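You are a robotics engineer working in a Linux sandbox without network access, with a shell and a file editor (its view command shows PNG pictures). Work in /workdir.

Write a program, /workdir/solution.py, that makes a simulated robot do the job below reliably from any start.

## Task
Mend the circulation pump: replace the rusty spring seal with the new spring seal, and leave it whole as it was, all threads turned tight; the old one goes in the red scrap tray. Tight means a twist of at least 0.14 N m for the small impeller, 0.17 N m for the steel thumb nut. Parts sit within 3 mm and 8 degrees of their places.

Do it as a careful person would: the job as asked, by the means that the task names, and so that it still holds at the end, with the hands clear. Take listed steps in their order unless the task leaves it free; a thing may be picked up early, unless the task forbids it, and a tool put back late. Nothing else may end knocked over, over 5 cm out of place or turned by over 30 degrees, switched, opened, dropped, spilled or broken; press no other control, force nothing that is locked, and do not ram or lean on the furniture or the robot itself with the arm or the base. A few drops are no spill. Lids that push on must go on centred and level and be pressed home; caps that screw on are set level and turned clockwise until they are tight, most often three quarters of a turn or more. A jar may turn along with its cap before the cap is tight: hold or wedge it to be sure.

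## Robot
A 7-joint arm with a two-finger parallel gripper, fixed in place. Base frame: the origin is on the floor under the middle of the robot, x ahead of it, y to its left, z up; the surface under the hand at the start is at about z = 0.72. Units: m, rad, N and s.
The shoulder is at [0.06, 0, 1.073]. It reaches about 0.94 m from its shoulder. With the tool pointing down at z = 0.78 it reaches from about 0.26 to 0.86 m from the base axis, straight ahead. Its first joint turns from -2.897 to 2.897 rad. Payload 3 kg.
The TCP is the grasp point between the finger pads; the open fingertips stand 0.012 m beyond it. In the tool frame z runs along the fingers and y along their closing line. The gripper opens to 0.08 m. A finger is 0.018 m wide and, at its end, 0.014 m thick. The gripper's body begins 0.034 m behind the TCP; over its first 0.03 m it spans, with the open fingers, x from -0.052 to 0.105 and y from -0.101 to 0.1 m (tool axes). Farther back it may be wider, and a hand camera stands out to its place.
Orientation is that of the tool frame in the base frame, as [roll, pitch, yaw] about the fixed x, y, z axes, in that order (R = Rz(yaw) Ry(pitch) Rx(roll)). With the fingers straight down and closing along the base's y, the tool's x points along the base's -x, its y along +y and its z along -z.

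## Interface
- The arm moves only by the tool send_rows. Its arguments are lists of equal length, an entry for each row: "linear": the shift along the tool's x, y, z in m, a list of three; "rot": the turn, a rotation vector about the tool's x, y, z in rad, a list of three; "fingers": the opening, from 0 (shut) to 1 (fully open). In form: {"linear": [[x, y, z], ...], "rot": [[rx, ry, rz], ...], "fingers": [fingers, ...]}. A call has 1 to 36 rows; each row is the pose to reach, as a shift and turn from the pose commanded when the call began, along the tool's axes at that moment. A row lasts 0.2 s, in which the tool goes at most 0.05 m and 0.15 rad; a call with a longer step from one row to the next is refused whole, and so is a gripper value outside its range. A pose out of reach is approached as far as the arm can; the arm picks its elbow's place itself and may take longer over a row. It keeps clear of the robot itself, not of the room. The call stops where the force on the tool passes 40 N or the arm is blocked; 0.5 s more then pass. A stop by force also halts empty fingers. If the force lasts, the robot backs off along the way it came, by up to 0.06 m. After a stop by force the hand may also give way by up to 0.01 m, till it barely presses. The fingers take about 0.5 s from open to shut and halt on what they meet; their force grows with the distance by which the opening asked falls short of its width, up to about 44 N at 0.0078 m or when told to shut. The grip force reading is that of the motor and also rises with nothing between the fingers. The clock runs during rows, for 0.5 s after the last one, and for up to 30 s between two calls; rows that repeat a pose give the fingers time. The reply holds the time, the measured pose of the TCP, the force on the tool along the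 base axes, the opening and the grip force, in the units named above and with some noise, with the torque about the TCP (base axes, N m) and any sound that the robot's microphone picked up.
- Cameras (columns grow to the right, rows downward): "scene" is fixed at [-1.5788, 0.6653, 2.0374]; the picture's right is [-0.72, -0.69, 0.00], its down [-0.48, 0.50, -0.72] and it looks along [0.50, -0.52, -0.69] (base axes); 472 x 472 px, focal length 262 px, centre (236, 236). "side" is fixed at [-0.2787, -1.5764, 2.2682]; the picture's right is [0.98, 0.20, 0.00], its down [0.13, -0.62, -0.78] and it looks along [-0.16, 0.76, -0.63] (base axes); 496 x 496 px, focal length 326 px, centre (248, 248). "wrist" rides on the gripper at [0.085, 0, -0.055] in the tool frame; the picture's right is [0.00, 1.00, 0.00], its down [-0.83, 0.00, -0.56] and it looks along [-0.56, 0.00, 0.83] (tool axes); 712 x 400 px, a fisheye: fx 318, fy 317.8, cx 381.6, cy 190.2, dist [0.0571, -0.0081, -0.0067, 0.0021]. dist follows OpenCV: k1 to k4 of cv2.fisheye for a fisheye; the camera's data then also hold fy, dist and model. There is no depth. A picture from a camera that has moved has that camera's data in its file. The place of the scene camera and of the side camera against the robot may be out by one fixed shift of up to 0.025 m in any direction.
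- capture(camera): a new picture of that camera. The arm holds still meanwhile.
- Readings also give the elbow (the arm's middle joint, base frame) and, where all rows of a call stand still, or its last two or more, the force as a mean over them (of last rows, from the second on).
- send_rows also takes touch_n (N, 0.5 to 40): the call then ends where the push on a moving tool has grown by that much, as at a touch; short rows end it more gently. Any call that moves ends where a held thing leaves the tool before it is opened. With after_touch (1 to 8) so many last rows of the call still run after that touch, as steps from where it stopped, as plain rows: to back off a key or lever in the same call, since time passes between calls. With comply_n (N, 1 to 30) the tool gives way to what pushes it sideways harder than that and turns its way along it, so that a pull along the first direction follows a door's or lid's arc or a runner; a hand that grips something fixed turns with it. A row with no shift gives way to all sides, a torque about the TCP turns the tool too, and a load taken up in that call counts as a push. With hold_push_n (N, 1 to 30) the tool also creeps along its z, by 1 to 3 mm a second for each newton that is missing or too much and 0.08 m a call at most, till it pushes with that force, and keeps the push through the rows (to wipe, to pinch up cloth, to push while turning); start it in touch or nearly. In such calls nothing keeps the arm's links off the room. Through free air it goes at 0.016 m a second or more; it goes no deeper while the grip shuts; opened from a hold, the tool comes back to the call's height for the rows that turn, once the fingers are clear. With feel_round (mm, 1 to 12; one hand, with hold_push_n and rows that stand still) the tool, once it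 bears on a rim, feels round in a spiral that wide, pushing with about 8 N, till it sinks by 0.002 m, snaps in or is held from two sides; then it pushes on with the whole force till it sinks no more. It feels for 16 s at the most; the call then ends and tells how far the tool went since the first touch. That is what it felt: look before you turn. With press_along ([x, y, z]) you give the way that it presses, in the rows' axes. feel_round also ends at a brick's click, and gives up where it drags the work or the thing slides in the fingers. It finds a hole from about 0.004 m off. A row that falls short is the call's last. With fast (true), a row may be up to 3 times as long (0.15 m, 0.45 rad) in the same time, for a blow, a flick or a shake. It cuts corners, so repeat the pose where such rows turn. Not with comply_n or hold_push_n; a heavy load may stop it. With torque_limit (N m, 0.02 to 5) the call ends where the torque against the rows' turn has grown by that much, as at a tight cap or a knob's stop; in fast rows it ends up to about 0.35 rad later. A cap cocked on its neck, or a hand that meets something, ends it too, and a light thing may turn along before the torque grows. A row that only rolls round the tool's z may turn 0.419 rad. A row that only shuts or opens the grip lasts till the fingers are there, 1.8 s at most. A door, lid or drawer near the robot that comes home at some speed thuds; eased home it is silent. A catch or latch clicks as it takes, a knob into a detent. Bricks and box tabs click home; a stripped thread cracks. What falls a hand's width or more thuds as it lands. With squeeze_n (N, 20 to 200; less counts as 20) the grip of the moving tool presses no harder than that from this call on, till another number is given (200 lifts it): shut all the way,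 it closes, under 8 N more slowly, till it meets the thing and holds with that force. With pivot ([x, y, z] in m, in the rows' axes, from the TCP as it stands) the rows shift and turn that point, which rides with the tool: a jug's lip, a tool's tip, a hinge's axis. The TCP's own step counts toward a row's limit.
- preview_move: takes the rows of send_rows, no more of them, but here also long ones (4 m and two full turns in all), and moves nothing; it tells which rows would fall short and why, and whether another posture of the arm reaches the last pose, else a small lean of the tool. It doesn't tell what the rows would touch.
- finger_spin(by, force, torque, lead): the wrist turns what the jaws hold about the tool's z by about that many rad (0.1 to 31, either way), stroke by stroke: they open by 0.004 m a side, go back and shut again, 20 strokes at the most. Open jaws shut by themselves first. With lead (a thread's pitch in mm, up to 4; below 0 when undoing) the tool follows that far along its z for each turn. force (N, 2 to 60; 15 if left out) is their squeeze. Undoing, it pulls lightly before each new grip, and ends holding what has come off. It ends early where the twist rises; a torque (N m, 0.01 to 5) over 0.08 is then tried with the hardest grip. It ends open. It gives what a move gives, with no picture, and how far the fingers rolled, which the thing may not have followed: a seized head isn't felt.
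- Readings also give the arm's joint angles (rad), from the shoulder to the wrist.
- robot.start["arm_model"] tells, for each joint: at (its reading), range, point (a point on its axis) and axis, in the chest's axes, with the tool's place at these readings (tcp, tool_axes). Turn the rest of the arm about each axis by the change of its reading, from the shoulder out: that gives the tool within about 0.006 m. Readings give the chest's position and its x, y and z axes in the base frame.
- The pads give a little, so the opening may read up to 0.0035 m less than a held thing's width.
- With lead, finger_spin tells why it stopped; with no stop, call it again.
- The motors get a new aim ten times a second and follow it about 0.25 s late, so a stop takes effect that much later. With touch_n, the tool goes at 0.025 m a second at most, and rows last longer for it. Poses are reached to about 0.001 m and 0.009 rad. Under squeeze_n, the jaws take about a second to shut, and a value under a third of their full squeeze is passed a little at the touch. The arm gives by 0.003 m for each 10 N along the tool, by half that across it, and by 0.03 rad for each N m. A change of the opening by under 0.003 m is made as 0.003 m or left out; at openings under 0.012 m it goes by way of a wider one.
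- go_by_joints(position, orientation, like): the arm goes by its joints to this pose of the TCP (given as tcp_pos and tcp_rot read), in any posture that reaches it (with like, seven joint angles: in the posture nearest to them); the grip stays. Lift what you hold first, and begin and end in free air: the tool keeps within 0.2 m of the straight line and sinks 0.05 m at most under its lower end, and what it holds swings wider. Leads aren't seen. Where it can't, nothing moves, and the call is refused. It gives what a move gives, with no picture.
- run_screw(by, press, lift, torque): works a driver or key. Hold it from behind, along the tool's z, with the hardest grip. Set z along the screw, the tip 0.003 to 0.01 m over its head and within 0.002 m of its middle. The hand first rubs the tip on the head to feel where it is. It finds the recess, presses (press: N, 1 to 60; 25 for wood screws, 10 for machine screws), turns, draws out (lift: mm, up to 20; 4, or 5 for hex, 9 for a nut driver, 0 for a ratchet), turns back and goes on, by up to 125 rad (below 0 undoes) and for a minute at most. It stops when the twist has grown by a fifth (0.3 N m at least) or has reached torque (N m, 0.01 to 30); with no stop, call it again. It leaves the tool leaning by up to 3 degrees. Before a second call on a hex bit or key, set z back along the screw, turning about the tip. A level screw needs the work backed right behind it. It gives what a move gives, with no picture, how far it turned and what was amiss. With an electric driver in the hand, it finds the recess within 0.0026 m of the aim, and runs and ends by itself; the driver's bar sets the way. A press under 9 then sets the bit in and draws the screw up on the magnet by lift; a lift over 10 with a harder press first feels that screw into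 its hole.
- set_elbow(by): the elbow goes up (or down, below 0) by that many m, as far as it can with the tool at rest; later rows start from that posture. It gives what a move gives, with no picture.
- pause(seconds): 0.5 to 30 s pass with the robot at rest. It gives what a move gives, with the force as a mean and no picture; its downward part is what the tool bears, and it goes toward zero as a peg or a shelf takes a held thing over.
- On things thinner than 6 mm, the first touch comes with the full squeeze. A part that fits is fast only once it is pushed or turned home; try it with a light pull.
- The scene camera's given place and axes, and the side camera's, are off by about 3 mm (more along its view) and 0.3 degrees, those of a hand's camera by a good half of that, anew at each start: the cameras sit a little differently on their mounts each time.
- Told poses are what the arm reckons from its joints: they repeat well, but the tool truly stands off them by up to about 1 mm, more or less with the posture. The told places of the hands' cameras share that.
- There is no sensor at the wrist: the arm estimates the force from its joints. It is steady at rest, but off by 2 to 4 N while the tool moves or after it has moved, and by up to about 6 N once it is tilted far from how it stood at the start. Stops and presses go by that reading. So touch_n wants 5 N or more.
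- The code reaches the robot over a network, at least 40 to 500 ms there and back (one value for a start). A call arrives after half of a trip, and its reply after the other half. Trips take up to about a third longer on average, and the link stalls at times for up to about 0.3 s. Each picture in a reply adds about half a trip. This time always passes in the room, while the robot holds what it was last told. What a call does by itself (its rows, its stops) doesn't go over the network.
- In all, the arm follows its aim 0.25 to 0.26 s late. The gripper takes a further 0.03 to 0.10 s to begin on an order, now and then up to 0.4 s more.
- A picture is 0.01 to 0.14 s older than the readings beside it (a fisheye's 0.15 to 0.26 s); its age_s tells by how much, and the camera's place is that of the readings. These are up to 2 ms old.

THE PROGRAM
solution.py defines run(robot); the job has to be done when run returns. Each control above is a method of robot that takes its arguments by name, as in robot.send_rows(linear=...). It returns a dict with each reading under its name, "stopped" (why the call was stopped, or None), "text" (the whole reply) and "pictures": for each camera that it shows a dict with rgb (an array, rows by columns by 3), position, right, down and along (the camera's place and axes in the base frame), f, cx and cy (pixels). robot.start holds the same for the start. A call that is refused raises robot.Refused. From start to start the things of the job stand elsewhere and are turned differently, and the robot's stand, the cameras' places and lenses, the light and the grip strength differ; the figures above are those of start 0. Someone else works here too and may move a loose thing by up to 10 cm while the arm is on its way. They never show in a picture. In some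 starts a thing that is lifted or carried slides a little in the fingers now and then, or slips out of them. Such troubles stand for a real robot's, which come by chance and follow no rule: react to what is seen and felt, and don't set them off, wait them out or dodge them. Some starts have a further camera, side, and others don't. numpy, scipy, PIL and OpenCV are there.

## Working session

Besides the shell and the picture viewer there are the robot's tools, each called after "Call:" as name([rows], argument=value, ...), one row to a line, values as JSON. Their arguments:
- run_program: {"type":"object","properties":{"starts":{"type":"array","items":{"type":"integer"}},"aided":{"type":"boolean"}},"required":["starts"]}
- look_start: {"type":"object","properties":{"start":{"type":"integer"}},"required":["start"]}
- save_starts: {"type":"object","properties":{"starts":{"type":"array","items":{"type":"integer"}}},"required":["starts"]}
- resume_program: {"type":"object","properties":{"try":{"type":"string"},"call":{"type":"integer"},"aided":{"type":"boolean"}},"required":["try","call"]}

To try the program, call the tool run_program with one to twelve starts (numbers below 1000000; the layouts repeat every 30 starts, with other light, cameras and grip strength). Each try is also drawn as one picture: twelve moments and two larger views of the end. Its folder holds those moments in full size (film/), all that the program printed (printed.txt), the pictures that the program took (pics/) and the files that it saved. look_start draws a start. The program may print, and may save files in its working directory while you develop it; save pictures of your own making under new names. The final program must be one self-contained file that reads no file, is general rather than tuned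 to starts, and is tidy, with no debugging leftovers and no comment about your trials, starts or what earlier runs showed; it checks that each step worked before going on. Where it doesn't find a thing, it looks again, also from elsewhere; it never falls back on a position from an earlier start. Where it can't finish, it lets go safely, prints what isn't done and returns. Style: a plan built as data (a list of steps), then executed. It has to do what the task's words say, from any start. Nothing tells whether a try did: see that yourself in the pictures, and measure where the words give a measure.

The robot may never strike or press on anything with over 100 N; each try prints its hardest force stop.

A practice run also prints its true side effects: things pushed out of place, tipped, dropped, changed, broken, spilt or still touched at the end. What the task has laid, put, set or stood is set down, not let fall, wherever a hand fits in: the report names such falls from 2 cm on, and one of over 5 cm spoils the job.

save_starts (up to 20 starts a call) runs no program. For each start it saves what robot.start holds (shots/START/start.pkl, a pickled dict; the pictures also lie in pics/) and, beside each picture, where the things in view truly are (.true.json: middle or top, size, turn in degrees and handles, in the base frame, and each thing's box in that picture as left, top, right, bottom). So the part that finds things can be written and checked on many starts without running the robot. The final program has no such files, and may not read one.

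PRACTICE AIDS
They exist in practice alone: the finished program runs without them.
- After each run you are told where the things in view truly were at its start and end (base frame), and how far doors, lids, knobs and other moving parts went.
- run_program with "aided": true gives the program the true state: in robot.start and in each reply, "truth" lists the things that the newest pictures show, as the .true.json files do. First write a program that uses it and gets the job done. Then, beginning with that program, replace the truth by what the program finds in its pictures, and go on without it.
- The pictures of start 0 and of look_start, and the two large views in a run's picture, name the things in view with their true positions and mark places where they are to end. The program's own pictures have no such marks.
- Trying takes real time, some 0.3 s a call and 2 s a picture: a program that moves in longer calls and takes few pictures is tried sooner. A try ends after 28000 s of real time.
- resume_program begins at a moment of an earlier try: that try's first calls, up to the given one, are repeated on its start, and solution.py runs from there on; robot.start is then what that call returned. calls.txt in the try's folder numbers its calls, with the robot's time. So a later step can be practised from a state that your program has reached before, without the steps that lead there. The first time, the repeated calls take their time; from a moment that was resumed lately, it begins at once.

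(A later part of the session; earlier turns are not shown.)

```bash
cd /workdir; cat src/c_bench.py src/d_arm.py
```

```text
# ---------------------------------------------------------------- the bench

class Bench:
    """The table top in the pump's frame, and what stands on it."""
    CELL, CORNER, SIZE = 0.003, np.array([-0.4, -0.8, 0.0]), (310, 534)
    SURE = 0.5  # the score of a sighting that can be relied on

    def __init__(self, pump, views):
        self.pump, self.level = pump, pump[2]
        self.flat = self.CORNER + self.CELL * np.stack([*np.indices(self.SIZE), np.zeros(self.SIZE)], -1)
        self.cells = placed(pump, self.flat)
        self.parts, self.tray = [], None
        self.learn_colour(views[0])
        self.chart(views)

    def learn_colour(self, view):
        """The table is the yellowest large surface round the jig."""
        near = self.cells[(abs(apart(self.cells, self.pump) - 0.15) < 0.05)]
        colours = view.colours(near)[view.sees(near)]
        colours = colours[colours[:, 1] < np.median(colours[:, 1]) + 0.25]
        self.colour = np.median(colours[colours[:, 2] <= np.percentile(colours[:, 2], 60)], axis=0)

    def tints(self, view, points):
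        """The colours at these points against the table's, allowing for the view's exposure."""
        near = self.cells[::5, ::5][apart(self.cells[::5, ::5], view.tcp) < 0.3]
        tints = view.colours(near)[view.sees(near)] - self.colour
        bare = tints[(abs(tints[:, 1:]) < 0.06).all(1), 0]
        return view.colours(points) - self.colour - [np.median(bare) if len(bare) > 20 else 0, 0, 0]

    def chart(self, views):
        """Maps the table's outline, the slope of the leaflet behind it and the cabinet at its left end."""
        bare, red = np.zeros((2, *self.SIZE), bool)
        for view in views:
            light, redness, blue = np.moveaxis(self.tints(view, self.cells), -1, 0)
            seen = view.sees(self.cells)
            bare |= seen & (light > -0.9) & (abs(redness - 0.04) < 0.11) & (-0.22 < blue) & (blue < 0.06)
            red |= seen & (redness > 0.12)
        labels = ndimage.label(ndimage.binary_opening(bare | red, iterations=2))[0]
        radius = apart(self.cells, self.pump)
        table = labels == np.argmax(np.bincount(labels[(radius < 0.2) & (labels > 0)], minlength=1))
        table |= self.on_plate(self.cells, 0.02)
        table = ndimage.binary_fill_holes(ndimage.binary_closing(table, np.ones((7, 7))))
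        depth = self.flat[..., 0]
        behind = np.where(~table & (np.cumsum(table, 0) > 20), depth, np.inf).min(0)
        behind = ndimage.minimum_filter1d(np.where(behind > 0, behind, np.inf), 7)
        self.span = np.percentile(self.flat[table & bare & (depth < behind)][:, 1], [0.5, 99.5])
        beyond = self.flat[..., 1] - self.span[1]
        self.top = table & (depth < behind) & (beyond < 0.01)
        self.rim_gap = ndimage.distance_transform_edt(self.top) * self.CELL
        self.backdrop = np.clip((depth - behind + 0.005) / np.tan(np.radians(22)), 0, 0.3)
        self.backdrop = np.maximum(self.backdrop, np.select([beyond > 0.02, beyond > -0.025], [0.27, 0.17]))

    def lookup(self, chart, points):
        index = np.rint((local(self.pump, points) - self.CORNER)[..., :2] / self.CELL).astype(int)
        return chart[np.clip(index[..., 0], 0, self.SIZE[0] - 1), np.clip(index[..., 1], 0, self.SIZE[1] - 1)]

    def in_tray(self, points, margin=0.0):
        if self.tray is None:
            return np.zeros(np.shape(points)[:-1], bool)
        return (abs(local(self.tray, points)[..., :2]) < TRAY_HALF + margin).all(-1)

    def on_plate(self, points, margin=0.0):
        return (abs(local(self.pump, points)[..., :2]) < PLATE_HALF + margin).all(-1)

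    def support(self, points):
        """The height on which a loose part would stand at these points."""
        return self.level + np.where(self.on_plate(points), PLATE_TOP, TRAY_FLOOR * self.in_tray(points))

    def foot(self, part):
        """The point of the ground under the middle of a loose part."""
        middle = placed(part.pose, part.kind.height / 2 * UP)
        return np.array([*middle[:2], self.support(middle)]) if tipped(part.pose) else part.pose[:3]

    def loose(self):
        return [part for part in self.parts if not part.fitted and part.pose is not None]

    def solids(self, without=None):
        return [(JIG, self.pump)] + [(part.kind.shape, part.pose) for part in self.parts
                                     if part is not without and part.pose is not None]

    def heights(self, margins, without=None):
        """The height of everything, with a layer for each margin by which things are grown."""
        heights = self.support(self.cells) - self.level + self.backdrop
        heights[self.in_tray(self.cells) & ~self.in_tray(self.cells, -0.006)] = TRAY_RIM
        for shape, pose in self.solids(without):
            near = apart(self.cells, pose) < 0.085
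            cells, tops = self.cells[near], heights[near]
            for drum in shape:
                inside = apart(cells, placed(pose, [drum.x, drum.y, 0])) < drum.radius + self.CELL / 2
                tops[inside] = np.maximum(tops[inside], pose[2] + drum.top - self.level)
            heights[near] = tops
        layers = []
        for margin in margins:
            disc = cv2.getStructuringElement(cv2.MORPH_ELLIPSE, (2 * round(margin / self.CELL) + 1,) * 2)
            layers.append(cv2.dilate(heights + margin * (heights > 0.02), disc))
        return self.level + np.stack(layers, -1)

    def clearance(self, heights, tcps, axes, points):
        """For each pose of the tool and each layer of heights, how far the given points stand over it."""
        room = tcps[:, None] + points @ np.swapaxes(axes, -1, -2)
        return (room[..., 2:] - self.lookup(heights, room)).min(1)

    def free_spots(self, part, shoulder):
        """Places on the table for a part. Those cost least that are near, roomy and far from the edges."""
        cells, gap, radius = self.cells[::4, ::4], self.rim_gap[::4, ::4], part.kind.footprint
        free = (gap > radius + 0.012) & ~self.in_tray(cells, radius + 0.01)
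        free &= ~self.on_plate(cells, radius + 0.008)

        def short(distances, wanted):
            return np.maximum(wanted - distances, 0)

        costs = 0.6 * apart(cells, part.home) + 8 * short(gap, 0.09) + 8 * short(apart(cells, self.pump), 0.145)
        costs += 4 * short(0.68, apart(cells, shoulder))
        # The way there should not lead over the pump or the tray.
        way = part.home[:3] + np.linspace(0, 1, 40)[:, None, None, None] * (cells - part.home[:3])
        costs += 12 * short(apart(way, self.pump).min(0), 0.055)
        costs += self.in_tray(way, 0.01).mean(0) * apart(cells, part.home)
        if part.kind is HOUSING:
            costs += 4 * short(apart(cells, self.tray), 0.16)
        for other in self.parts:
            pose = other.spot if other.fitted else other.pose
            if other is not part and pose is not None:
                touching, kinds = radius + other.kind.footprint, (part.kind, other.kind)
                free &= other.fitted | (apart(cells, pose) > touching + 0.012)
                # The housing is in the palm's way, but it is back on the pump when the nuts are fetched.
                in_the_way = HOUSING in kinds and NUT not in kinds
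                costs += 4 * short(apart(cells, pose), 0.18 if in_the_way else touching + 0.04)
        return cells[free], costs[free]

    def tray_spots(self):
        """Places on the tray's floor; the middle costs least."""
        spots = floor_grid([0, 0], 0.02, 0.01, TRAY_FLOOR).reshape(-1, 3)
        return placed(self.tray, spots), 3 * apart(spots, [0, 0])

    def find_tray(self, view):
        """Updates the tray's pose if the view shows the whole of it."""
        outlines = []
        for height in (0.002, TRAY_RIM):
            points = self.cells + height * UP
            red = view.sees(points) & (self.tints(view, points)[..., 1] > 0.45) & (self.backdrop < 0.2)
            labels, count = ndimage.label(ndimage.binary_closing(red, iterations=2))
            if not count:
                return False
            blob = self.cells[labels == 1 + np.argmax(np.bincount(labels.ravel())[1:])]
            outlines.append(cv2.convexHull(np.float32(1000 * blob[:, :2])))
        area, common = cv2.intersectConvexConvex(*outlines)
        if area < 0.75 * 4e6 * TRAY_HALF.prod():
            return False
        centre, size, angle = cv2.minAreaRect(common)
        if abs(np.sort(size)[::-1] / 1000 - 2 * TRAY_HALF).max() > 0.012:
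            return False
        self.tray = np.array([*np.divide(centre, 1000), self.level, np.radians(angle + 90 * (size[1] > size[0]))])
        return True

    def likeness(self, view, kind, points):
        """How well the colours at these points suit a kind of part, from 0 to 1."""
        low, high = np.transpose(kind.tint)
        tints = self.tints(view, points)
        return ramp(np.minimum(tints - low, high - tints) / [0.2, 0.04, 0.04], -0.5, 0.5).min(-1)

    def in_sight(self, view, points, without):
        seen = view.sees(points)
        for shape, pose in self.solids(without):
            if max(drum.top for drum in shape) + pose[2] > self.level + 0.04:
                seen &= ~hidden(points, view.eye, shape, pose)
        return seen

    def align(self, view, kind, pose, reach):
        """Fits the outline of a part that stands near this pose. Gives its pose and how well it matches."""
        pose, edges = fit(view, kind.shape, pose, reach)
        if kind.keyed:
            pose, edges = fit(view, kind.shape, self.face_about(view, kind, pose), 0.003, "xyw")
        return pose, edges

    def match(self, view, kind, foot):
        """Gives the pose of a part that stands near this foot by its outline and its colour, and a score."""
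        inner, outer, height = kind.face
        pose, edges = self.align(view, kind, [*foot, 0], 0.003 + outer / 5)
        face = pose[:3] + circle((inner + outer) / 2) + height * UP
        shown = view.sees(face) & ~hidden(face + 0.001 * UP, view.eye, kind.shape, pose)
        colour = self.likeness(view, kind, face)[shown].sum() / max(shown.sum(), 1)
        return (pose, edges + 0.3 * colour) if edges > 0.4 and colour > 0.4 else (None, 0.0)

    def match_fallen(self, view, kind, foot):
        """The same for a part that may lie any way, judged by its edges and its patch of colour."""
        ray = foot + kind.height * UP - view.eye
        ground = floor_grid(view.eye + ray * (foot - view.eye)[2] / ray[2], 0.03, 0.001, foot[2])
        ground = ground[view.sees(ground)]
        like = self.likeness(view, kind, ground)

        def best_of(guesses):
            best = None, 0.0
            for guess, reach in product(guesses, (0.004, 0.012)):
                pose, edges = fit_fallen(view, kind.shape, guess, reach)
                covered = hidden(ground, view.eye, kind.shape, pose)
                score = edges + like[covered].sum() / (covered.sum() + like[~covered].sum() + 1)
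                if edges > 0.3 and score > best[1]:
                    best = pose, score
            return best

        upright = best_of([[*foot, 0]])
        inverted = best_of([[*(foot + kind.height * UP), 0, np.pi]] if kind.one_way else [])
        on_side = best_of([[*(foot + kind.width / 2 * UP - kind.height / 2 * heading(yaw)), yaw, np.pi / 2]
                           for yaw in np.radians(np.arange(0, 360, 15))])
        # A simpler outline fits more easily, so it has to win by a margin.
        standing = upright if upright[1] > inverted[1] + 0.2 else inverted
        best = standing if standing[1] > on_side[1] + 0.11 else on_side
        return best if best[1] > 0.98 else self.match(view, kind, foot)

    def face_about(self, view, kind, pose):
        """Turns a pose so that the lugs and the outlet of the part fall on its colour."""
        body = [drum for drum in kind.shape if not drum.x]
        lugs = np.array([(drum.x + dx, drum.y + dy, drum.top) for drum in kind.shape if drum.x
                         for dx, dy in ((0.006, 0), (-0.006, 0), (0, 0.006), (0, -0.006))])
        poses = [np.array([*pose[:3], yaw]) for yaw in np.radians(np.arange(-180, 180, 2.0))]
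        points = np.array([placed(turned, lugs) for turned in poses])
        ground = view.eye + (points - view.eye) * ((pose[2] - view.eye[2]) / (points - view.eye)[..., 2:])
        telling = view.sees(points) & ~hidden(ground, view.eye, body, pose)
        score = np.where(telling, self.likeness(view, kind, points), 0.6).mean(1)
        return poses[np.argmax(ndimage.uniform_filter1d(score, 3, mode="wrap"))]

    def doubtful(self, part, points):
        """Where a sighting is never sure: the jig's plate, the floor and other parts may pass for a part."""
        doubt = self.on_plate(points, 0.006) | (self.lookup(self.rim_gap, points) < 0.007)
        for other in self.loose():
            if part.fallen and other is not part:
                doubt |= apart(points, other.pose) < other.kind.footprint + 0.005
        return doubt

    def find(self, view, part, centre, radius, least=SURE):
        """Looks for a loose part within a radius of a centre and updates its pose. Gives a score, or 0."""
        kind, cell = part.kind, 0.002
        inner, outer, height = kind.face
        points = floor_grid(centre, radius + outer + 0.02, cell, self.level)
        feet = points + (self.support(points) - self.level)[..., None] * UP
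        like = self.likeness(view, kind, feet + height * UP) * self.in_sight(view, feet + height * UP, part)
        score = ring_mean(like, inner, outer, cell) - 0.7 * ring_mean(like, outer + 0.012, outer + 0.018, cell)
        score *= (apart(points, centre) < radius) & (apart(points, self.pump) > JIG[0].radius + 0.004)
        score *= self.lookup(ndimage.binary_dilation(self.top, iterations=3), points)
        score *= np.where(self.doubtful(part, points), 0.5, 1)
        for other in self.parts:
            if other is not part and other.pose is not None and other.kind is kind:
                score *= apart(points, other.pose) > kind.footprint + 0.005
        match, best = self.match_fallen if part.fallen and kind.tumbles else self.match, least
        for pose, rating in [match(view, kind, feet[peak]) for peak in peaks(score, 9, 6) if score[peak] > 0.25]:
            if rating and self.doubtful(part, placed(pose, kind.height / 2 * UP)):
                rating /= 4
            if rating > best:
                part.pose, best = pose, rating
        return best if best > least else 0.0

    def follow(self, view, part):
        """Finds a part again where it was. A lying one may mirror the table, so its outline has to do."""
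        kind, pose = part.kind, part.pose
        if self.find(view, part, pose, 0.012, least=0.0):
            return True
        if not lying(pose):
            return False
        guesses = pose, [*placed(pose, kind.height * UP), pose[3] + np.pi, pose[4]]
        pose, edges = max((fit_fallen(view, kind.shape, guess, 0.006) for guess in guesses), key=lambda one: one[1])
        if edges > 0.45:
            part.pose = pose
        return edges > 0.45

    def review(self, view):
        """Brings the tray and the loose parts up to date. Gives the parts that the view shows."""
        self.find_tray(view)
        loose = [part for part in self.loose() if apart(part.pose, view.tcp) < 0.25
                 and self.in_sight(view, part.pose[None, :3] + part.kind.height * UP, part)[0]]
        shown = [part for part in loose if self.follow(view, part)]
        return shown + [part for part in loose if part not in shown and self.find(view, part, part.pose, 0.125)]
# ---------------------------------------------------------------- the arm

class Arm:
    """Moves the hand, and keeps track of the pose that the robot was last told.

    A row is a shift and a turn in the tool's axes, and an opening. The wrist angle is that of
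    the last joint from the middle of its range, with the hand upright; it grows clockwise.
    """
    UPPER_ARM, FOREARM = 0.327, 0.393
    SWING, WRIST_LIMIT, STEEP = 2.45, 2.68, 0.33
    UNDER_FOREARM = np.array([(x, y, -0.095) for x in np.arange(-0.18, 0.06, 0.02) for y in np.arange(-3, 4) * 0.02])
    ROLL_PER_ROW, SLIDING_ROLL = 0.41, 0.16

    def __init__(self, robot):
        model = robot.start["arm_model"]
        self.robot, self.wrist_middle, self.wrist_bias = robot, np.mean(model["range"][-1]), None
        self.shoulder = np.add(robot.start["chest position"], model["point"][1])
        self.read(robot.start)
        self.aim_at_reading()
        self.opening, self.tilt = self.width, np.arctan2(-self.axes[2, 0], -self.axes[2, 2])
        self.load = None

    def read(self, reply):
        self.tcp = np.array(reply["tcp_pos"], float)
        self.axes = Rotation.from_euler("xyz", reply["tcp_rot"]).as_matrix()
        self.width = reply["width"]
        plain = self.bearing(self.tcp) - np.arctan2(-self.axes[0, 1], self.axes[1, 1])
        if self.axes[2, 2] < -0.995 or self.wrist_bias is None:
            self.wrist_bias = reply["joint angles"][-1] - self.wrist_middle - plain
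        self.wrist = wrap(plain + self.wrist_bias)

    def aim_at_reading(self):
        self.aim, self.aim_axes = self.tcp, self.axes
        self.yaw = np.arctan2(-self.axes[0, 1], self.axes[1, 1])

    def bearing(self, points):
        offset = np.asarray(points)[..., :2] - self.shoulder[:2]
        return np.arctan2(offset[..., 1], offset[..., 0])

    def turn_to(self, tcps, yaws):
        """The turn that brings the hand to a yaw at a place, and the wrist angle there."""
        unturned = self.wrist + wrap(self.bearing(tcps) - self.bearing(self.tcp))
        wrist = wrap(unturned + self.yaw - yaws)
        return unturned - wrist, wrist

    def yaw_for(self, tcp, wrist):
        """The yaw that the hand has at a place with this wrist angle."""
        return self.yaw + self.turn_to(tcp, self.yaw)[1] - wrist

    def wrist_centre(self, tcps, axes):
        """Where the forearm ends, from the shoulder, for poses of the tool."""
        along = axes[..., 2]
        back = tcps - 0.207 * along - self.shoulder
        outward = back - (back * along).sum(-1, keepdims=True) * along
        return back - 0.088 * outward / np.linalg.norm(outward, axis=-1, keepdims=True)

    def stretch(self, tcps, axes):
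        """The share of its length that the arm needs for poses of the tool."""
        return np.linalg.norm(self.wrist_centre(tcps, axes), axis=-1) / (self.UPPER_ARM + self.FOREARM)

    def effort(self, tcps, yaws, tilts):
        """What poses of the hand cost the arm: more near the ends of its joints, and 99 past them."""
        upper, fore, axes, steep = self.UPPER_ARM, self.FOREARM, tool_axes(yaws, tilts), abs(tilts) > self.STEEP
        turns, wrists = self.turn_to(tcps, yaws)
        centres = self.wrist_centre(tcps, axes)
        length = np.linalg.norm(centres, axis=-1)
        sag = np.arccos(np.minimum((length ** 2 + fore ** 2 - upper ** 2) / (2 * length * fore), 1))
        lean = np.arctan2((axes[..., 2] * heading(self.bearing(tcps))).sum(-1), -axes[..., 2, 2])
        bend = lean + sag - np.arccos(-centres[..., 2] / length)  # how far the hand is bent back from the forearm
        costs = 0.01 * abs(turns) + 0.1 * (abs(wrists) > self.SWING) + 1.0 * (bend > 0.33)
        costs += 0.5 * (abs(wrists) + abs(tilts) > 2.6) * (tilts != 0) + 0.3 * (bend > -0.3) * steep
        stretch = np.maximum(length / (upper + fore), steep * self.stretch(tcps + 0.15 * UP, tool_axes(yaws)))
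        return np.where((abs(wrists) < self.WRIST_LIMIT) & (stretch < 0.989), costs, 99)

    def send(self, rows, **options):
        """Runs one call. Tells whether it ended at the touch or the torque that was asked for."""
        rows = np.array(rows, float)
        reply = self.robot.send_rows(linear=rows[:, :3].tolist(), rot=rows[:, 3:6].tolist(),
                                     fingers=np.clip(rows[:, 6] / FULL_OPENING, 0, 1).tolist(), **options)
        self.read(reply)
        self.opening, stop = rows[-1, 6], reply["stopped"] or ""
        shift = self.aim_axes @ rows[-1, :3]
        if "row's line" in stop and np.linalg.norm(rows[-1, 3:6]) < 0.1:
            self.aim = self.aim + shift * (shift @ (self.tcp - self.aim)) / (shift @ shift + 1e-12)
        elif stop or "hold_push_n" in options:
            self.aim_at_reading()
        else:
            self.aim = self.aim + shift
            self.aim_axes = self.aim_axes @ Rotation.from_rotvec(rows[-1, 3:6]).as_matrix()
            self.yaw = np.arctan2(-self.aim_axes[0, 1], self.aim_axes[1, 1])
        if self.load and ("left the tool" in stop or self.width < self.load - 0.004):
            raise Slipped("the part has left the fingers")
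        if np.linalg.norm(self.tcp - self.aim) > 0.012 or "out of reach" in reply["text"]:
            self.aim_at_reading()
            raise Setback("the arm has fallen short")
        if stop and "asked" not in stop and "hold_push_n" not in options:
            raise Setback(stop)
        return bool(stop)

    def path(self, tcp, yaw, tilt, step):
        """Poses [x, y, z, yaw, tilt] along a straight line from the present aim on.

        A steeply tilted hand is set upright while it turns, so that the wrist does not wind up.
        """
        start = np.array([*self.aim, self.yaw, self.tilt])
        goal = np.array([*tcp, self.yaw + (0 if yaw is None else self.turn_to(tcp, yaw)[0]),
                         self.tilt if tilt is None else tilt])
        detour = abs(goal[3] - start[3]) > 0.3 and max(abs(start[4]), abs(goal[4])) > self.STEEP
        poses = [start]
        for corner in [start * [1, 1, 1, 1, 0], goal * [1, 1, 1, 1, 0], goal] if detour else [goal]:
            way = corner - poses[-1]
            count = max(np.linalg.norm(way[:3]) / step, np.linalg.norm(way[3:]) / 0.125, 1)
            poses += list(np.linspace(poses[-1], corner, int(np.ceil(count)) + 1)[1:])
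        return np.array(poses)

    def move(self, tcp, yaw=None, tilt=None, opening=None, step=0.047, **options):
        """Goes along a straight line and comes to rest. Tells whether a touch ended the move."""
        path = self.path(tcp, yaw, tilt, step)
        path = np.vstack([path[1:], path[-1]])
        for poses in np.array_split(path, int(np.ceil(len(path) / 24))):
            turns = Rotation.from_matrix(self.aim_axes.T @ tool_axes(poses[:, 3], poses[:, 4])).as_rotvec()
            openings = np.full(len(poses), self.opening if opening is None else opening)
            try:
                if self.send(np.c_[(poses[:, :3] - self.aim) @ self.aim_axes, turns, openings], **options):
                    return True
            except Setback:
                self.tilt = np.arctan2(-self.axes[2, 0], -self.axes[2, 2])
                raise
            self.tilt = poses[-1, 4]
        if not options:
            self.ease_aim_to_reading()
        return False

    def ease_aim_to_reading(self):
        """Keeps the reckoned aim from drifting away from the robot's own."""
        off = Rotation.from_matrix(self.aim_axes.T @ self.axes).as_rotvec()
        self.aim = self.aim + 0.3 * (self.tcp - self.aim)
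        self.aim_axes = self.aim_axes @ Rotation.from_rotvec(0.3 * off).as_matrix()

    def settle(self, tcp, yaw=None):
        """Goes to a place in free air and trims away what it misses by."""
        self.move(tcp, yaw, 0.0)
        for _ in range(2):
            if apart(tcp, self.tcp) > 0.0005:
                self.move(self.aim + 0.7 * (tcp - self.tcp))

    def rise(self, z, **options):
        return self.move([*self.aim[:2], z], **options)

    def lower(self, z, force=6.0, slow=0.018):
        """Goes down by feel, the last stretch slowly. Tells whether a touch ended the move."""
        return any(self.move([*self.aim[:2], goal], step=step, touch_n=force)
                   for goal, step in ((z + slow, 0.005), (z, 0.0015)) if self.aim[2] > goal + 0.001)

    def set_fingers(self, opening, **options):
        self.send([(0, 0, 0, 0, 0, 0, opening)], **options)

    def roll_angles(self, angle, per_row):
        count = int(np.ceil(abs(angle) / per_row + 1e-6))
        return np.arange(1, count + 1) * angle / count

    def roll(self, angle, per_row=ROLL_PER_ROW, **options):
        """Turns the hand clockwise on the spot. Tells whether the torque ended the turn."""
        return self.send([(0, 0, 0, 0, 0, a, self.opening) for a in self.roll_angles(angle, per_row)], **options)

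    def stroke(self, way, rise, shut, per_row=ROLL_PER_ROW):
        """Grips, turns to the end of the wrist's swing and follows the thread."""
        angles = self.roll_angles(way * self.SWING - self.wrist, per_row)
        self.send([*((0, 0, 0, 0, 0, angle, shut) for angle in (0, *angles)), (0, 0, -rise, 0, 0, angles[-1], shut)])

    def wind_up(self, way, wide):
        """Opens the fingers and turns back to where a stroke that way begins."""
        angles = self.roll_angles(-way * self.SWING - self.wrist, self.ROLL_PER_ROW)
        self.send([(0, 0, 0, 0, 0, angle, wide) for angle in (0, *angles)])
```

```bash
cd /workdir; sed -n 1,330p src/e_mechanic.py
```

```text
# ---------------------------------------------------------------- the work

@dataclass
class Hold:
    """How a part sits in the hand."""
    part: Part
    offset: np.ndarray       # its origin in the tool frame
    turn: float              # its yaw less the hand's
    tilt: float              # the hand's tilt at which it is upright
    lies: bool = False       # it will lie on its side when it is let go
    seen: np.ndarray = None  # its origin as the wrist camera makes it out


NUTS = ("left nut", "right nut", "rear nut")
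KINDS = {**dict.fromkeys(NUTS, NUT), "housing": HOUSING, "wear ring": RING, "impeller": IMPELLER,
         "rusty seal": OLD_SEAL, "new seal": NEW_SEAL}


class Mechanic:
    """The skills that the plan is made of."""
    HOVER, WIGGLE = 0.06, 0.2
    TILTS = np.radians([0, -7, -14, -21, -30, -40, -52, 7, 14, 28])
    MARGINS = {0.0: 99, 0.003: 0.5, 0.006: 0.15, 0.012: 0.08}  # room round the hand, and the cost of lacking it
    LOOKOUTS = ((-0.02, 0.16, 0), (-0.02, -0.12, 0), (-0.02, 0.36, 0), (0.02, 0.1, -1), (0.02, -0.08, 1),
                (-0.08, 0.0, 0))

    def __init__(self, robot):
        self.robot, self.arm = robot, Arm(robot)
        self.mount, self.parts = np.zeros(6), {}
        self.view = self.bench = self.hold = None
        self.shunned = []  # the hand's yaws and tilts that have led to trouble in this step

    # ------------------------------------------------------------ looking

    def look(self):
        picture = self.robot.capture(camera="wrist")["pictures"]["wrist"]
        self.view = View(picture, self.arm.tcp, self.arm.axes, self.arm.width, self.mount)
        return self.view

    def look_from(self, tcp, yaw, tilt=-0.3):
        """Looks from a place, or from as near to it as the arm reaches with ease."""
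        while self.arm.stretch(tcp, tool_axes(yaw, tilt)) > 0.95:
            tcp = tcp - 0.01 * heading(self.arm.bearing(tcp))
        if self.bench:
            self.travel(tcp, yaw, tilt)
        else:
            self.arm.move(tcp, yaw, tilt)
        return self.look()

    def look_about(self, near=None):
        """Yields views of the table, first those of a likely place."""
        pump, (right, left) = self.bench.pump, self.bench.span
        likely = [] if near is None else [(*local(pump, near[:3])[:2], 0)]
        for u, v, side in [*likely, *self.LOOKOUTS]:
            place = [np.clip(u, -0.1, 0.03), np.clip(v, right + 0.08, left - 0.13), 0.22]
            yield self.look_from(placed(pump, place), pump[3] + side * 1.3)

    def search(self, part, near=None):
        """Looks all over the table for a part that is not where it was expected."""
        part.fallen, best, pose = True, 0.0, None
        for view in self.look_about(near):
            part.pose = None
            self.bench.review(view)
            if score := self.bench.find(view, part, view.tcp, 0.26, least=best):
                best, pose = score, part.pose
            part.pose = pose
            if best > Bench.SURE and not tipped(pose):
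                return
        if pose is None:
            raise Setback("a part is not to be seen on the table")

    def search_tray(self):
        if not any(self.bench.find_tray(view) for view in self.look_about(self.bench.tray)):
            raise Setback("the red tray is not to be seen")

    def find_pump(self):
        """Gives the pump's rough pose and a view of it from above."""
        arm, ahead = self.arm, self.arm.bearing(self.arm.tcp)
        for swing in (None, 0.0, 0.6, 1.2, 0.4, -0.4, -1.2):
            if swing is None:
                view = self.look()
            else:
                view = self.look_from(arm.shoulder + 0.45 * heading(ahead + swing) + 0.03 * UP, ahead + swing, 0.0)
            pump, score = spot_pump(view, TABLE_GUESS)
            if score > 0.15:
                bearing = arm.bearing(pump)
                view = self.look_from(placed(np.array([*pump[:3], bearing]), [-0.07, -0.05, 0.35]), bearing)
                pump, score = spot_pump(view, TABLE_GUESS)
                if score > 0.3:
                    return pump, view
        raise Setback("the pump is not to be seen")

    # ------------------------------------------------------------ getting about

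    def bulk(self, opening):
        """Points on the hand and under what it holds, in the tool frame."""
        hold, points = self.hold, [hand_points(opening)]
        for drum in hold.part.kind.shape if hold else ():
            rim = circle(drum.radius) + [drum.x, drum.y, max(drum.bottom, 0.004)]
            points.append(hold.offset + placed(np.array([0, 0, 0, hold.turn]), rim) @ tool_axes(0, hold.tilt))
        return np.concatenate(points)

    def travel(self, tcp, yaw, tilt=0.0, opening=None):
        """Takes the hand up, across and down, high enough to clear everything on the way."""
        arm, bench = self.arm, self.bench
        heights = bench.heights([0.012])
        if apart(tcp, arm.aim) > 0.03:  # a loose part may have been moved into the way
            heights = np.maximum(heights, bench.level + HOUSING.height + 0.008)
        path = arm.path(tcp, yaw, tilt, 0.01)
        points = self.bulk(max(arm.opening, opening or 0))
        room = bench.clearance(heights, path[:, :3], tool_axes(path[:, 3], path[:, 4]), points)
        floor = (path[:, 2:3] - room).max() + 0.002
        if floor > arm.aim[2] + 0.001:
            arm.rise(floor)
        arm.move([*tcp[:2], max(tcp[2], floor)], yaw, tilt, opening, step=0.025 if self.hold else 0.047)
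        if floor > tcp[2] + 0.001:
            arm.move(tcp, step=0.035)

    def turning_tilts(self, part, yaws, tilts):
        """The tilts to which the hand goes on from these, to turn a tipped part towards upright.

        A part that lies askew to the hand cannot be turned, only carried to a better place.
        """
        least, most, along = self.TILTS.min(), self.TILTS.max(), np.cos(yaws - part.pose[3])
        forward = along > 0 if lying(part.pose) and part.kind.one_way else tilts < (least + most) / 2
        return np.where(lying(part.pose) & (abs(along) < 0.97), tilts, np.where(forward, most, least))

    def grips(self, part, yaws, tilts):
        """For yaws and tilts of the hand, the TCP from a part's foot and what speaks against holding it so."""
        arm, kind = self.arm, part.kind
        reach = -tool_axes(yaws, tilts) @ self.hold.offset if self.hold else kind.grip_height(tilts)[:, None] * UP
        costs = 0.3 * (tilts != 0) + 0.2 * abs(tilts)
        for yaw, tilt in self.shunned:
            costs += np.exp(-(wrap(yaws - yaw) / 0.3) ** 2 - ((tilts - tilt) / 0.1) ** 2)
        if not self.hold and tipped(part.pose):
            turns = self.turning_tilts(part, yaws, tilts) - tilts
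            costs += 2 * np.minimum(np.pi / 2 - abs(turns), 1) ** 2
            costs -= 0.4 * (yaws == arm.yaw) * (abs(tilts - arm.tilt) < 0.01) * (apart(part.pose, arm.tcp) < 0.03)
            if lying(part.pose):
                costs += abs(np.sin(2 * (yaws - part.pose[3])))
                reach += np.sign(turns)[:, None] * kind.height / 2 * heading(yaws)
        if not self.hold and kind.keyed:
            costs += 99 * (abs(arm.turn_to(part.home, yaws + part.home[3] - part.pose[3])[1]) > arm.WRIST_LIMIT)
        return reach, costs

    def choose_hand(self, part, feet, costs, tilts, points=None):
        """The best foot for a part, and the hand's place, yaw and tilt to hold it there."""
        arm, bench = self.arm, self.bench
        count = 24 if len(feet) > 2 else 60
        yaws, tilts = (grid.ravel() for grid in np.meshgrid(arm.yaw + np.arange(count) * 2 * np.pi / count, tilts))
        axes, points = tool_axes(yaws, tilts), self.bulk(part.kind.opening) if points is None else points
        heights = bench.heights(self.MARGINS, part)
        reach, awkward = self.grips(part, yaws, tilts)
        best, choice = 90, None
        for index in np.argsort(costs)[:300]:
            if costs[index] + awkward.min() > best:
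                break
            foot, tcps = feet[index], feet[index] + reach
            total = costs[index] + awkward + arm.effort(tcps, yaws, tilts)
            if self.hold and self.hold.lies:  # there is room to right it where its top points away from the pump
                total += 1 - heading(yaws + self.hold.turn) @ (foot - bench.pump[:3]) / apart(foot, bench.pump)
            if tilts.any():
                forearm = arm.shoulder + arm.wrist_centre(tcps, axes), axes_of([*foot, arm.bearing(foot)])
                total += 3 * (tilts != 0) * (bench.clearance(heights, *forearm, arm.UNDER_FOREARM)[:, 0] < 0)
            hopeful = total < best
            cramped = bench.clearance(heights, tcps[hopeful], axes[hopeful], points) < 0
            total[hopeful] += cramped @ list(self.MARGINS.values())
            pick = np.argmin(total)
            if total[pick] < best:
                best, choice = total[pick], (foot, tcps[pick], yaws[pick], tilts[pick])
        if choice is None:
            raise Cramped("there is no room for the hand")
        return choice

    def hovers_over(self, tcp, yaw, tilt):
        arm = self.arm
        return apart(tcp, arm.tcp) < 0.015 and abs(wrap(yaw - arm.yaw)) < 0.05 and abs(tilt - arm.tilt) < 0.05

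    # ------------------------------------------------------------ holding

    def grip(self, part):
        """Shuts the fingers on a part. Tells whether they have it."""
        arm, kind, pose = self.arm, part.kind, part.pose
        least, most = (kind.height, np.hypot(kind.width, kind.height)) if tipped(pose) else (kind.width, kind.width)
        arm.set_fingers(least - 0.008)
        if not least - 0.0038 < arm.width < most + 0.001:
            arm.set_fingers(kind.opening)
            return False
        hold = Hold(part, (pose[:3] - arm.tcp) @ arm.axes * [1, 0, 1], pose[3] - arm.yaw, arm.tilt)
        if tipped(pose):
            hold.tilt = float(self.turning_tilts(part, arm.yaw, arm.tilt))
            hold.offset = -kind.grip_height(hold.tilt) * UP @ tool_axes(0, hold.tilt)
            hold.lies = pose[4] - abs(hold.tilt - arm.tilt) > 0.7
            if not lying(pose):
                hold.turn = np.pi * (hold.tilt < arm.tilt)
        self.hold, arm.load, part.pose = hold, least, None
        return True

    def held_pose(self, offset=None):
        offset = self.hold.offset if offset is None else offset
        return np.array([*(self.arm.tcp + self.arm.axes @ offset), self.arm.yaw + self.hold.turn])

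    def let_go(self):
        part = self.hold.part
        part.pose, self.hold, self.arm.load = self.held_pose(), None, None
        self.arm.set_fingers(part.kind.opening)

    def note_hold(self):
        """Takes down how a part that was just gripped looks in the hand. Tells whether it sits well."""
        pose, match = self.bench.align(self.look(), self.hold.part.kind, self.held_pose(), 0.005)
        if match < 0.35 or apart(pose, self.held_pose()) > 0.003:
            return False
        self.hold.seen, self.hold.turn = (pose[:3] - self.arm.tcp) @ self.arm.axes, pose[3] - self.arm.yaw
        return True

    def recheck_hold(self):
        """Measures how far the part has slid or turned in the fingers. Tells whether it still sits well."""
        hold, kind = self.hold, self.hold.part.kind
        before = self.held_pose(hold.seen)
        pose, match = fit(self.look(), kind.shape, before, 0.007, "zw" if kind.keyed else "z", 0.15)
        if match < 0.35:
            return False
        slide = (pose - before)[:3] @ self.arm.axes
        hold.offset, hold.seen, hold.turn = hold.offset + slide, hold.seen + slide, hold.turn + (pose - before)[3]
        return hold.offset[2] < kind.grip + 0.004

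    def note_slip(self):
        """Gives up the hold of a part that has fallen, and finds it again."""
        part, where = self.hold.part, self.held_pose()
        self.hold, self.arm.load, part.fitted = None, None, False
        self.arm.move(self.arm.aim + 0.02 * UP, opening=part.kind.opening)
        if apart(where, part.home) < 0.02 and self.feel_top(part) > -0.001:
            part.fitted = True
        else:
            self.search(part, where)

    # ------------------------------------------------------------ loose parts

    def pick_up(self, part):
        """Grips a loose part, with the hand tilted or a little high where there is no other way."""
        arm, bench, kind = self.arm, self.bench, part.kind
        fresh = False
        for _ in range(12):
            if part.pose is None:
                self.search(part)
            foot = bench.foot(part)
            _, tcp, yaw, tilt = self.choose_hand(part, [foot, foot + 0.003 * UP], [0.0, 1.0], self.TILTS)
            if fresh and self.hovers_over(tcp, yaw, tilt):
                arm.move(tcp + self.HOVER * UP, opening=kind.opening)
                arm.lower(tcp[2], slow=0.008)
                was_tipped = tipped(part.pose)
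                if arm.tcp[2] < tcp[2] + 0.0025 and self.grip(part):
                    if was_tipped or self.note_hold():
                        part.fallen = was_tipped
                        self.draw_in()
                        return
                    self.let_go()
                self.shunned.append((yaw, tilt))
                arm.rise(tcp[2] + self.HOVER)
            else:
                self.travel(tcp + self.HOVER * UP, yaw, tilt, kind.opening)
            fresh = part in bench.review(self.look())
            if not fresh:
                self.shunned.append((yaw, tilt))
                self.search(part, foot)
        raise Setback("a loose part cannot be gripped")

    def plan_drag(self, part):
        """The shut hand's place and yaw on top of a part, and a clear way to where it can be gripped."""
        bench, kind = self.bench, part.kind
        foot, top = bench.foot(part), kind.width if lying(part.pose) else kind.height
        part.pose = np.array([*foot, 0.0])
        points = hand_points(0.0)
        body = points[points[:, 2] < -0.03]
        points = np.vstack([points, *(body @ axes_of([0, 0, 0, turn]) for turn in (-self.WIGGLE, self.WIGGLE))])
        aside = np.vstack([0 * UP, circle(0.005, 8), circle(0.009, 12)])
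        feet = foot + aside + (top + FINGERTIP - kind.grip) * UP
        _, tcp, yaw, _ = self.choose_hand(part, feet, 60 * apart(aside, [0, 0]), [0.0], points)
        steps = np.arange(1, 13)[:, None, None] * circle(0.006)
        heights = bench.heights([0.0, kind.footprint - 0.005], part)
        room = bench.clearance(heights, tcp + steps.reshape(-1, 3), tool_axes(yaw), points)[:, 0]
        clear = (room > 0).reshape(steps.shape[:2]) & (bench.lookup(heights, foot + steps)[..., 1] < foot[2] + 0.001)
        goals = foot + steps[np.logical_and.accumulate(clear & bench.in_tray(foot + steps))]
        goal = self.choose_hand(part, goals + 0.003 * UP, 10 * apart(goals, bench.tray), self.TILTS)[0]
        return tcp, yaw, (goal - foot) * [1, 1, 0]

    def drag_out(self, part):
        """Walks a part out of a corner of the tray under the shut fingertips, which twist so that it slides."""
        arm = self.arm
        tcp, yaw, way = self.plan_drag(part)
        self.travel(tcp + self.HOVER * UP, yaw, 0.0, 0.0)
        if arm.lower(tcp[2] - 0.005):
            start = arm.tcp - 0.001 * UP
            for count, shift in enumerate(np.linspace(0 * way, way, int(np.linalg.norm(way) / 0.001))):
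                if arm.move(start + shift, yaw + self.WIGGLE * (-1) ** count, touch_n=10):
                    break
        arm.rise(tcp[2] + self.HOVER)
        self.search(part, tcp + way)

    def draw_in(self):
        """Takes a part that was gripped near the table's edge further in, before it is lifted high."""
        arm, bench = self.arm, self.bench
        goals = arm.aim + 0.008 * UP + np.concatenate([circle(0.02), circle(0.04)])
        clear = bench.clearance(bench.heights([0.006]), goals, arm.axes, self.bulk(arm.width))[:, 0] > 0
        gaps = bench.lookup(bench.rim_gap, goals) * clear
        if bench.lookup(bench.rim_gap, arm.aim) < min(0.05, gaps.max()):
            arm.rise(goals[0, 2])
            arm.move(goals[np.argmax(gaps)], step=0.005, touch_n=8)

    def set_down(self, spots):
        """Stands the held part on the best of the places that spots() gives, and looks where it is."""
        arm, bench, part = self.arm, self.bench, self.hold.part
        under = None
        for _ in range(8):
            feet, costs = spots()
            if under is not None:
                costs = costs - 0.03 * (apart(feet, under) < 0.006)
            foot, tcp, yaw, tilt = self.choose_hand(part, feet, costs, [self.hold.tilt])
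            if under is not None and self.hovers_over(tcp, yaw, tilt):
                arm.move(tcp + self.HOVER * UP)
                arm.lower(tcp[2] - 0.005)
                if arm.tcp[2] < tcp[2] + 0.0075:
                    self.let_go()
                    part.pose[2] = foot[2]
                    arm.rise(tcp[2] + self.HOVER)
                    if part not in bench.review(self.look()):
                        self.search(part, foot)
                    return
                self.shunned.append((yaw, tilt))
                arm.rise(tcp[2] + self.HOVER)
```

```bash
cd /workdir; sed -n 330,640p src/e_mechanic.py; cat src/f_plan.py; cat t50.py
```

```text
                arm.rise(tcp[2] + self.HOVER)
            else:
                self.travel(tcp + self.HOVER * UP, yaw, tilt)
            bench.review(self.look())
            under = foot
        raise Setback("there is no place to set a part down")

    def put_aside(self):
        part = self.hold.part
        self.set_down(lambda: self.bench.free_spots(part, self.arm.shoulder))

    def tray_spots(self):
        """Places in the tray, which is looked for if it is not under the hand as expected."""
        if apart(self.view.tcp, self.bench.tray) < 0.04 and not self.bench.find_tray(self.view):
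            self.search_tray()
        return self.bench.tray_spots()

    def pick_out(self, part):
        """Picks up a loose part. If it is hemmed in, its neighbours are moved, or else it is dragged out."""
        moved = [part]
        for _ in range(5):
            with suppress(Cramped):
                return self.pick_up(part)
            near = [other for other in self.bench.loose() if other not in moved
                    and apart(other.pose, part.pose) < (0.19 if other.kind is HOUSING else 0.06)]
            if near:
                moved.append(min(near, key=lambda other: apart(other.pose, part.pose)))
                with suppress(Cramped):
                    self.pick_up(moved[-1])
                self.empty_hand()
                continue
            self.search(part, part.pose)
            if not self.bench.in_tray(self.bench.foot(part)):
                break
            self.drag_out(part)
        return self.pick_up(part)

    def take(self, part):
        """Gets a part into the hand, from wherever it is."""
        if self.hold and self.hold.part is not part:
            self.put_aside()
        if part.fitted:
            self.take_off(part)
        elif not self.hold:
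            self.pick_out(part)

    def take_straight(self, part):
        """Gets a part upright into an upright hand, by way of the table if it lies badly."""
        for _ in range(8):
            self.take(part)
            if self.hold.tilt == 0 and not part.fallen:
                return
            self.put_aside()
        raise Setback("a part cannot be stood upright")

    # ------------------------------------------------------------ at the pump

    def reach_round(self, part, way=0):
        """Puts the open fingers round a fitted part, with the wrist wound up for a turn that way."""
        arm, kind = self.arm, part.kind
        tcp = part.pose[:3] + kind.grip * UP
        yaw = arm.yaw_for(tcp, -way * arm.SWING) if way else part.home[3]
        self.travel(tcp + 0.022 * UP, yaw, 0.0, kind.opening)
        arm.settle(tcp + 0.022 * UP)
        if arm.lower(tcp[2], slow=0.0) and arm.tcp[2] > tcp[2] + 0.002:
            raise Setback("something is in the way of the fingers")

    def feel_top(self, part):
        """Presses the fingertips on a part's place. Gives how far its top stands over where it belongs."""
        arm, kind = self.arm, part.kind
        tcp = part.home[:3] + (kind.height + FINGERTIP) * UP
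        above = tcp + (kind.rest + 0.016) * UP
        self.travel(above, arm.yaw if kind.turns else part.home[3], 0.0, kind.feeler)
        arm.settle(above)
        arm.lower(tcp[2] - 0.004 - 0.0004 * kind.push, kind.push, slow=kind.rest + 0.014)
        height = arm.tcp[2] - tcp[2]
        part.pose = part.home + [0, 0, max(height, 0), 0]
        arm.rise(above[2])
        return height

    def unscrew(self, part):
        """Turns a part until a light pull lifts it off its thread."""
        arm, kind = self.arm, part.kind
        rise = kind.rest * arm.SWING / (np.pi * kind.turns)
        top = part.home[2] + kind.rest
        self.reach_round(part, -1)
        for _ in range(int(2 * kind.rest / rise) + 3):
            left = top - part.pose[2]
            arm.stroke(-1, np.clip(left, 0, rise), kind.width - 0.008)
            part.pose, z = part.pose + [0, 0, np.clip(left, 0, rise), 0], arm.aim[2]
            if left < 1.3 * rise:
                if not self.grip(part):
                    raise Setback("the fingers have lost a threaded part")
                if not arm.rise(z + 0.007, step=0.0012, touch_n=7):
                    return
                arm.rise(z)
                self.let_go()
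                part.pose[:2] = part.home[:2]
            arm.wind_up(-1, kind.opening)
        raise Setback("a thread does not come undone")

    def offer(self, part):
        """Lowers the held part onto its stud, shaft or seat until it rests there."""
        arm, kind, hold = self.arm, part.kind, self.hold
        above = part.home[:3] + (kind.entry + 0.012) * UP

        def hand():
            yaw = arm.yaw_for(above, -arm.SWING) if kind.turns else part.home[3] - kind.keyed * hold.turn
            return above - tool_axes(yaw) @ hold.offset, yaw

        def height():
            return self.held_pose()[2] - part.home[2] - kind.rest

        self.travel(*hand())
        if not self.recheck_hold():
            return False
        arm.settle(*hand())
        arm.lower(arm.aim[2] - height() - 0.005, 7.0, slow=0.022)
        if height() > 0.002:
            self.recheck_hold()
        if height() > 0.002:
            arm.send([(0, 0, 0, 0, 0, 0, arm.opening)] * 3, hold_push_n=8, feel_round=4)
            arm.lower(arm.aim[2] - height() - 0.005, 7.0)
        return height() < 0.002

    def mount_part(self, part):
        """Fetches a loose part and brings it onto its place, still held."""
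        for _ in range(4):
            self.take_straight(part)
            if self.hold.seen is not None and self.offer(part):
                return
            self.put_aside()
        raise Setback("a part does not go onto its place")

    # ------------------------------------------------------------ steps of the plan

    def survey(self):
        """Measures the pump, the camera's mounting and the table, and finds the tray and the new seal."""
        arm, self.bench = self.arm, None
        pump, first = self.find_pump()
        views = [self.look_from(placed(pump, [-0.08, 0.16, 0.38]), pump[3]), first]
        views += [self.look_from(placed(pump, [0, 0, 0.21]), pump[3] + turn, 0.0) for turn in (1.57, 0, -1.57)]
        pump, self.mount, misses = calibrate(views, pump)
        if (misses < 2.5).sum() < 8:
            raise Setback("the pump's nuts are not seen clearly")
        top = NUT.seat + NUT.height + FINGERTIP
        arm.move(placed(pump, [*STUDS[0], top + 0.03]), opening=0.0)
        if not arm.lower(pump[2] + top - 0.012):
            raise Setback("no nut is felt where it is seen")
        pump[2] = arm.tcp[2] - top
        arm.move(arm.aim + 0.04 * UP, opening=NUT.opening)
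        pump, self.mount, _ = calibrate(views, pump)

        bench = self.bench = Bench(pump, views)
        places = dict(zip(NUTS, STUDS))
        for name, kind in KINDS.items():
            home = np.array([*placed(pump, [*places.get(name, (0, 0)), kind.seat]), pump[3]])
            self.parts[name] = Part(kind, home) if kind is NEW_SEAL else Part(kind, home, home.copy())
        bench.parts, seal, housing = list(self.parts.values()), self.parts["new seal"], self.parts["housing"]
        seal.fitted = False
        if not any(bench.find_tray(view) for view in views[:2]):
            self.search_tray()
        if not any(bench.find(view, seal, view.tcp, 0.3) for view in views):
            self.search(seal)
        feet, costs = bench.free_spots(housing, arm.shoulder)
        housing.spot = feet[np.argmin(costs)] if len(feet) else None

    def take_off(self, part):
        """Unscrews or lifts a part off the pump."""
        arm, kind = self.arm, part.kind
        if not part.fitted:
            return
        if kind.turns:
            self.unscrew(part)
        else:
            self.reach_round(part)
            if not self.grip(part):
                raise Setback("a part is not where it belongs")
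        z = arm.aim[2]
        if arm.rise(part.home[2] + kind.grip + kind.entry + 0.008, step=0.004, touch_n=30):
            arm.rise(z, step=0.004)
            self.let_go()
            raise Setback("a part does not come off")
        part.fitted = False

    def park(self, part):
        """Stands a part on the table, out of the way, unless it has fallen there."""
        bench = self.bench
        if part.fitted or part.pose is None or part.pose[2] > bench.level + 0.02 or bench.in_tray(part.pose[:3]):
            self.take(part)
            self.put_aside()

    def scrap(self, part):
        """Stands a part in the red tray, unless it is seen there. If it fell in, it is lifted and set down."""
        bench = self.bench
        for _ in range(4):
            inside = False
            if not self.hold and not part.fitted:
                self.search_tray()
                if not bench.find(self.view, part, bench.tray, 0.2):
                    self.search(part, part.pose)
                inside = bench.in_tray(part.pose[:3], -0.005)
            if inside and not part.fallen:
                return
            try:
                self.take_straight(part)
            except Cramped:
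                if inside and not self.hold:
                    return
                raise
            self.set_down(self.tray_spots)
        raise Setback("the part is not in the tray")

    def put_on(self, part):
        """Puts a part in its place, and presses or screws it home."""
        arm, kind = self.arm, part.kind
        if not part.fitted:
            self.mount_part(part)
            if kind.turns:
                arm.rise(arm.aim[2] - 0.0007)
                arm.stroke(1, -0.0007, arm.opening)
            else:
                arm.lower(part.home[2] + self.hold.offset[2] - 0.003 - 0.0004 * kind.push, kind.push, slow=0.03)
            self.let_go()
            part.fitted, part.pose = True, np.array([*part.home[:2], part.pose[2], part.home[3]])
        elif kind.turns:
            self.reach_round(part, 1)
        if kind.turns:
            self.run_down(part)
        if abs(self.feel_top(part)) > 0.0018:
            self.take_off(part)
            raise Setback("a part does not go home")

    def run_down(self, part):
        """Spins a part down its thread with a light grip, which slips once it is home."""
        arm, kind = self.arm, part.kind
        drop = kind.rest * arm.SWING / (np.pi * kind.turns)
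        arm.move(part.pose[:3] + (kind.grip + kind.headroom) * UP)
        arm.wind_up(1, kind.opening)
        for left in range(int(np.ceil(kind.rest / drop)), 0, -1):
            step = np.clip(part.pose[2] - part.home[2], 0, drop)
            arm.stroke(1, -step, kind.width - 0.005, arm.ROLL_PER_ROW if left > 2 else arm.SLIDING_ROLL)
            part.pose = part.pose - [0, 0, step, 0]
            arm.wind_up(1, kind.opening)

    def resists(self, part):
        """Tells whether a threaded part holds against more than the twist that counts as tight."""
        arm = self.arm
        arm.set_fingers(part.kind.opening)
        arm.roll(0.1)
        arm.set_fingers(0.0)
        return arm.roll(0.3, 0.03, torque_limit=part.kind.twist + 0.03)

    def tighten(self, part):
        """Turns a part with the hardest grip, which slips on it once it is tight, and tries it twice."""
        arm = self.arm
        self.reach_round(part, 1)
        for _ in range(5):
            arm.set_fingers(0.0)
            arm.roll(3.0, 0.12)
            tight = self.resists(part) and self.resists(part)
            arm.wind_up(1, part.kind.opening)
            if tight:
                return
        raise Setback("a thread does not come tight")

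    def withdraw(self):
        """Lifts the hand clear, and checks that the pump is whole."""
        pump = self.bench.pump
        view = self.look_from(placed(pump, [0, 0, 0.25]), pump[3])
        if any(fit(view, NUT.shape, self.parts[nut].home, 0.002)[1] < 0.25 for nut in NUTS):
            raise Setback("the pump does not look whole")

    def empty_hand(self):
        if self.hold:
            self.put_aside()

    def stand_clear(self):
        """Lifts the hand clear. A part that is still in it is first stood on whatever is below."""
        if self.hold:
            self.arm.lower(self.bench.level)
            self.let_go()
        self.arm.rise(max(self.arm.aim[2], TABLE_GUESS + 0.25))

    # ------------------------------------------------------------ carrying out

    def recover(self, setback):
        """Sees to a part that has slipped, or that the hand still holds on the pump."""
        if self.hold and isinstance(setback, Slipped):
            self.note_slip()
        elif self.hold and self.hold.part.fitted:
            self.arm.lower(self.hold.part.home[2] + self.hold.part.kind.grip)
            self.let_go()

    def perform(self, step):
        """Does a step, again after a setback. Tells whether it has worked out."""
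        setback, self.shunned = None, []
        for _ in range(6):
            try:
                self.recover(setback)
                step.skill(self, *([self.parts[step.part]] if step.part else []))
                return True
            except Exception as error:  # whatever it is, the arm must not be left as it stands
                setback = error
                self.shunned.append((self.arm.yaw, self.arm.tilt))
                print(f"{step}: {setback}")
        return False
# ---------------------------------------------------------------- the plan

class Step(NamedTuple):
    skill: object
    part: str = ""

    def __str__(self):
        return f"{self.skill.__name__.replace('_', ' ')} {self.part}".strip()


PLAN = [
    Step(Mechanic.survey),
    *(Step(skill, part) for part in (*NUTS, "housing", "wear ring", "impeller")
      for skill in (Mechanic.take_off, Mechanic.park)),
    Step(Mechanic.take_off, "rusty seal"),
    Step(Mechanic.scrap, "rusty seal"),
    Step(Mechanic.put_on, "new seal"),
    Step(Mechanic.put_on, "impeller"),
    Step(Mechanic.tighten, "impeller"),
    Step(Mechanic.put_on, "wear ring"),
    Step(Mechanic.put_on, "housing"),
    *(Step(Mechanic.put_on, nut) for nut in NUTS),
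    *(Step(Mechanic.tighten, nut) for nut in NUTS),
    Step(Mechanic.scrap, "rusty seal"),
    Step(Mechanic.withdraw),
]
RETREAT = [Step(Mechanic.empty_hand), Step(Mechanic.stand_clear)]


def run(robot):
    mechanic = Mechanic(robot)
    for index, step in enumerate(PLAN):
        if not mechanic.perform(step):
            for way_out in RETREAT:
                mechanic.perform(way_out)
            print("Not done:", "; ".join(map(str, PLAN[index:])))
            return
    print("The pump is mended, and the rusty seal is in the scrap tray.")
import sys
import t_common
from t_common import *
w=float(sys.argv[1])
if w:
    s2=t_common.src.replace("                in_the_way = HOUSING in kinds","                costs += %s * (not other.fitted) * (apart(way, pose) < touching).mean(0) * apart(cells, part.home)\n                in_the_way = HOUSING in kinds"%w)
    assert s2!=t_common.src
    exec(compile(s2,'main','exec'),vars(t_common)); globals().update({k:v for k,v in vars(t_common).items() if not k.startswith('__')})
runs=open('layouts.txt').read().split()
tot={}
for r in runs:
    try: m=state(r,1)
    except Exception as e: continue
    b=m.bench
    for name in (*NUTS,'housing','wear ring','impeller'):
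        p=m.parts[name]; k=p.kind; p.fitted=False; p.pose=None
        m.hold=Hold(p,np.array([0,0,k.grip]),0.0,0.0)
        if k.keyed: m.arm.yaw=m.arm.yaw; m.hold.turn=0.0
        feet,costs=b.free_spots(p,m.arm.shoulder); foot,_,yaw,_=m.choose_hand(p,feet,costs,[0.0]); m.hold=None
        way=p.home[:3]+np.linspace(0,1,60)[:,None]*(foot-p.home[:3]); L=apart(foot,p.home)
        over=np.zeros(60,bool)
        for o in b.loose(): over|=apart(way,o.pose)<k.footprint+o.kind.footprint
        tray=b.in_tray(way,k.footprint)
        p.pose=np.array([*foot,yaw])
        tot.setdefault('nut' if k is NUT else name,[]).append([L,over.mean()*L,tray.mean()*L,(over|tray).mean()*L,b.lookup(b.rim_gap,foot)])
for n,v in tot.items(): print(w,n,'len/over parts/over tray/either/rim gap',np.round(1000*np.mean(v,0)),'min gap',round(1000*np.min(v,0)[4]),len(v))
```

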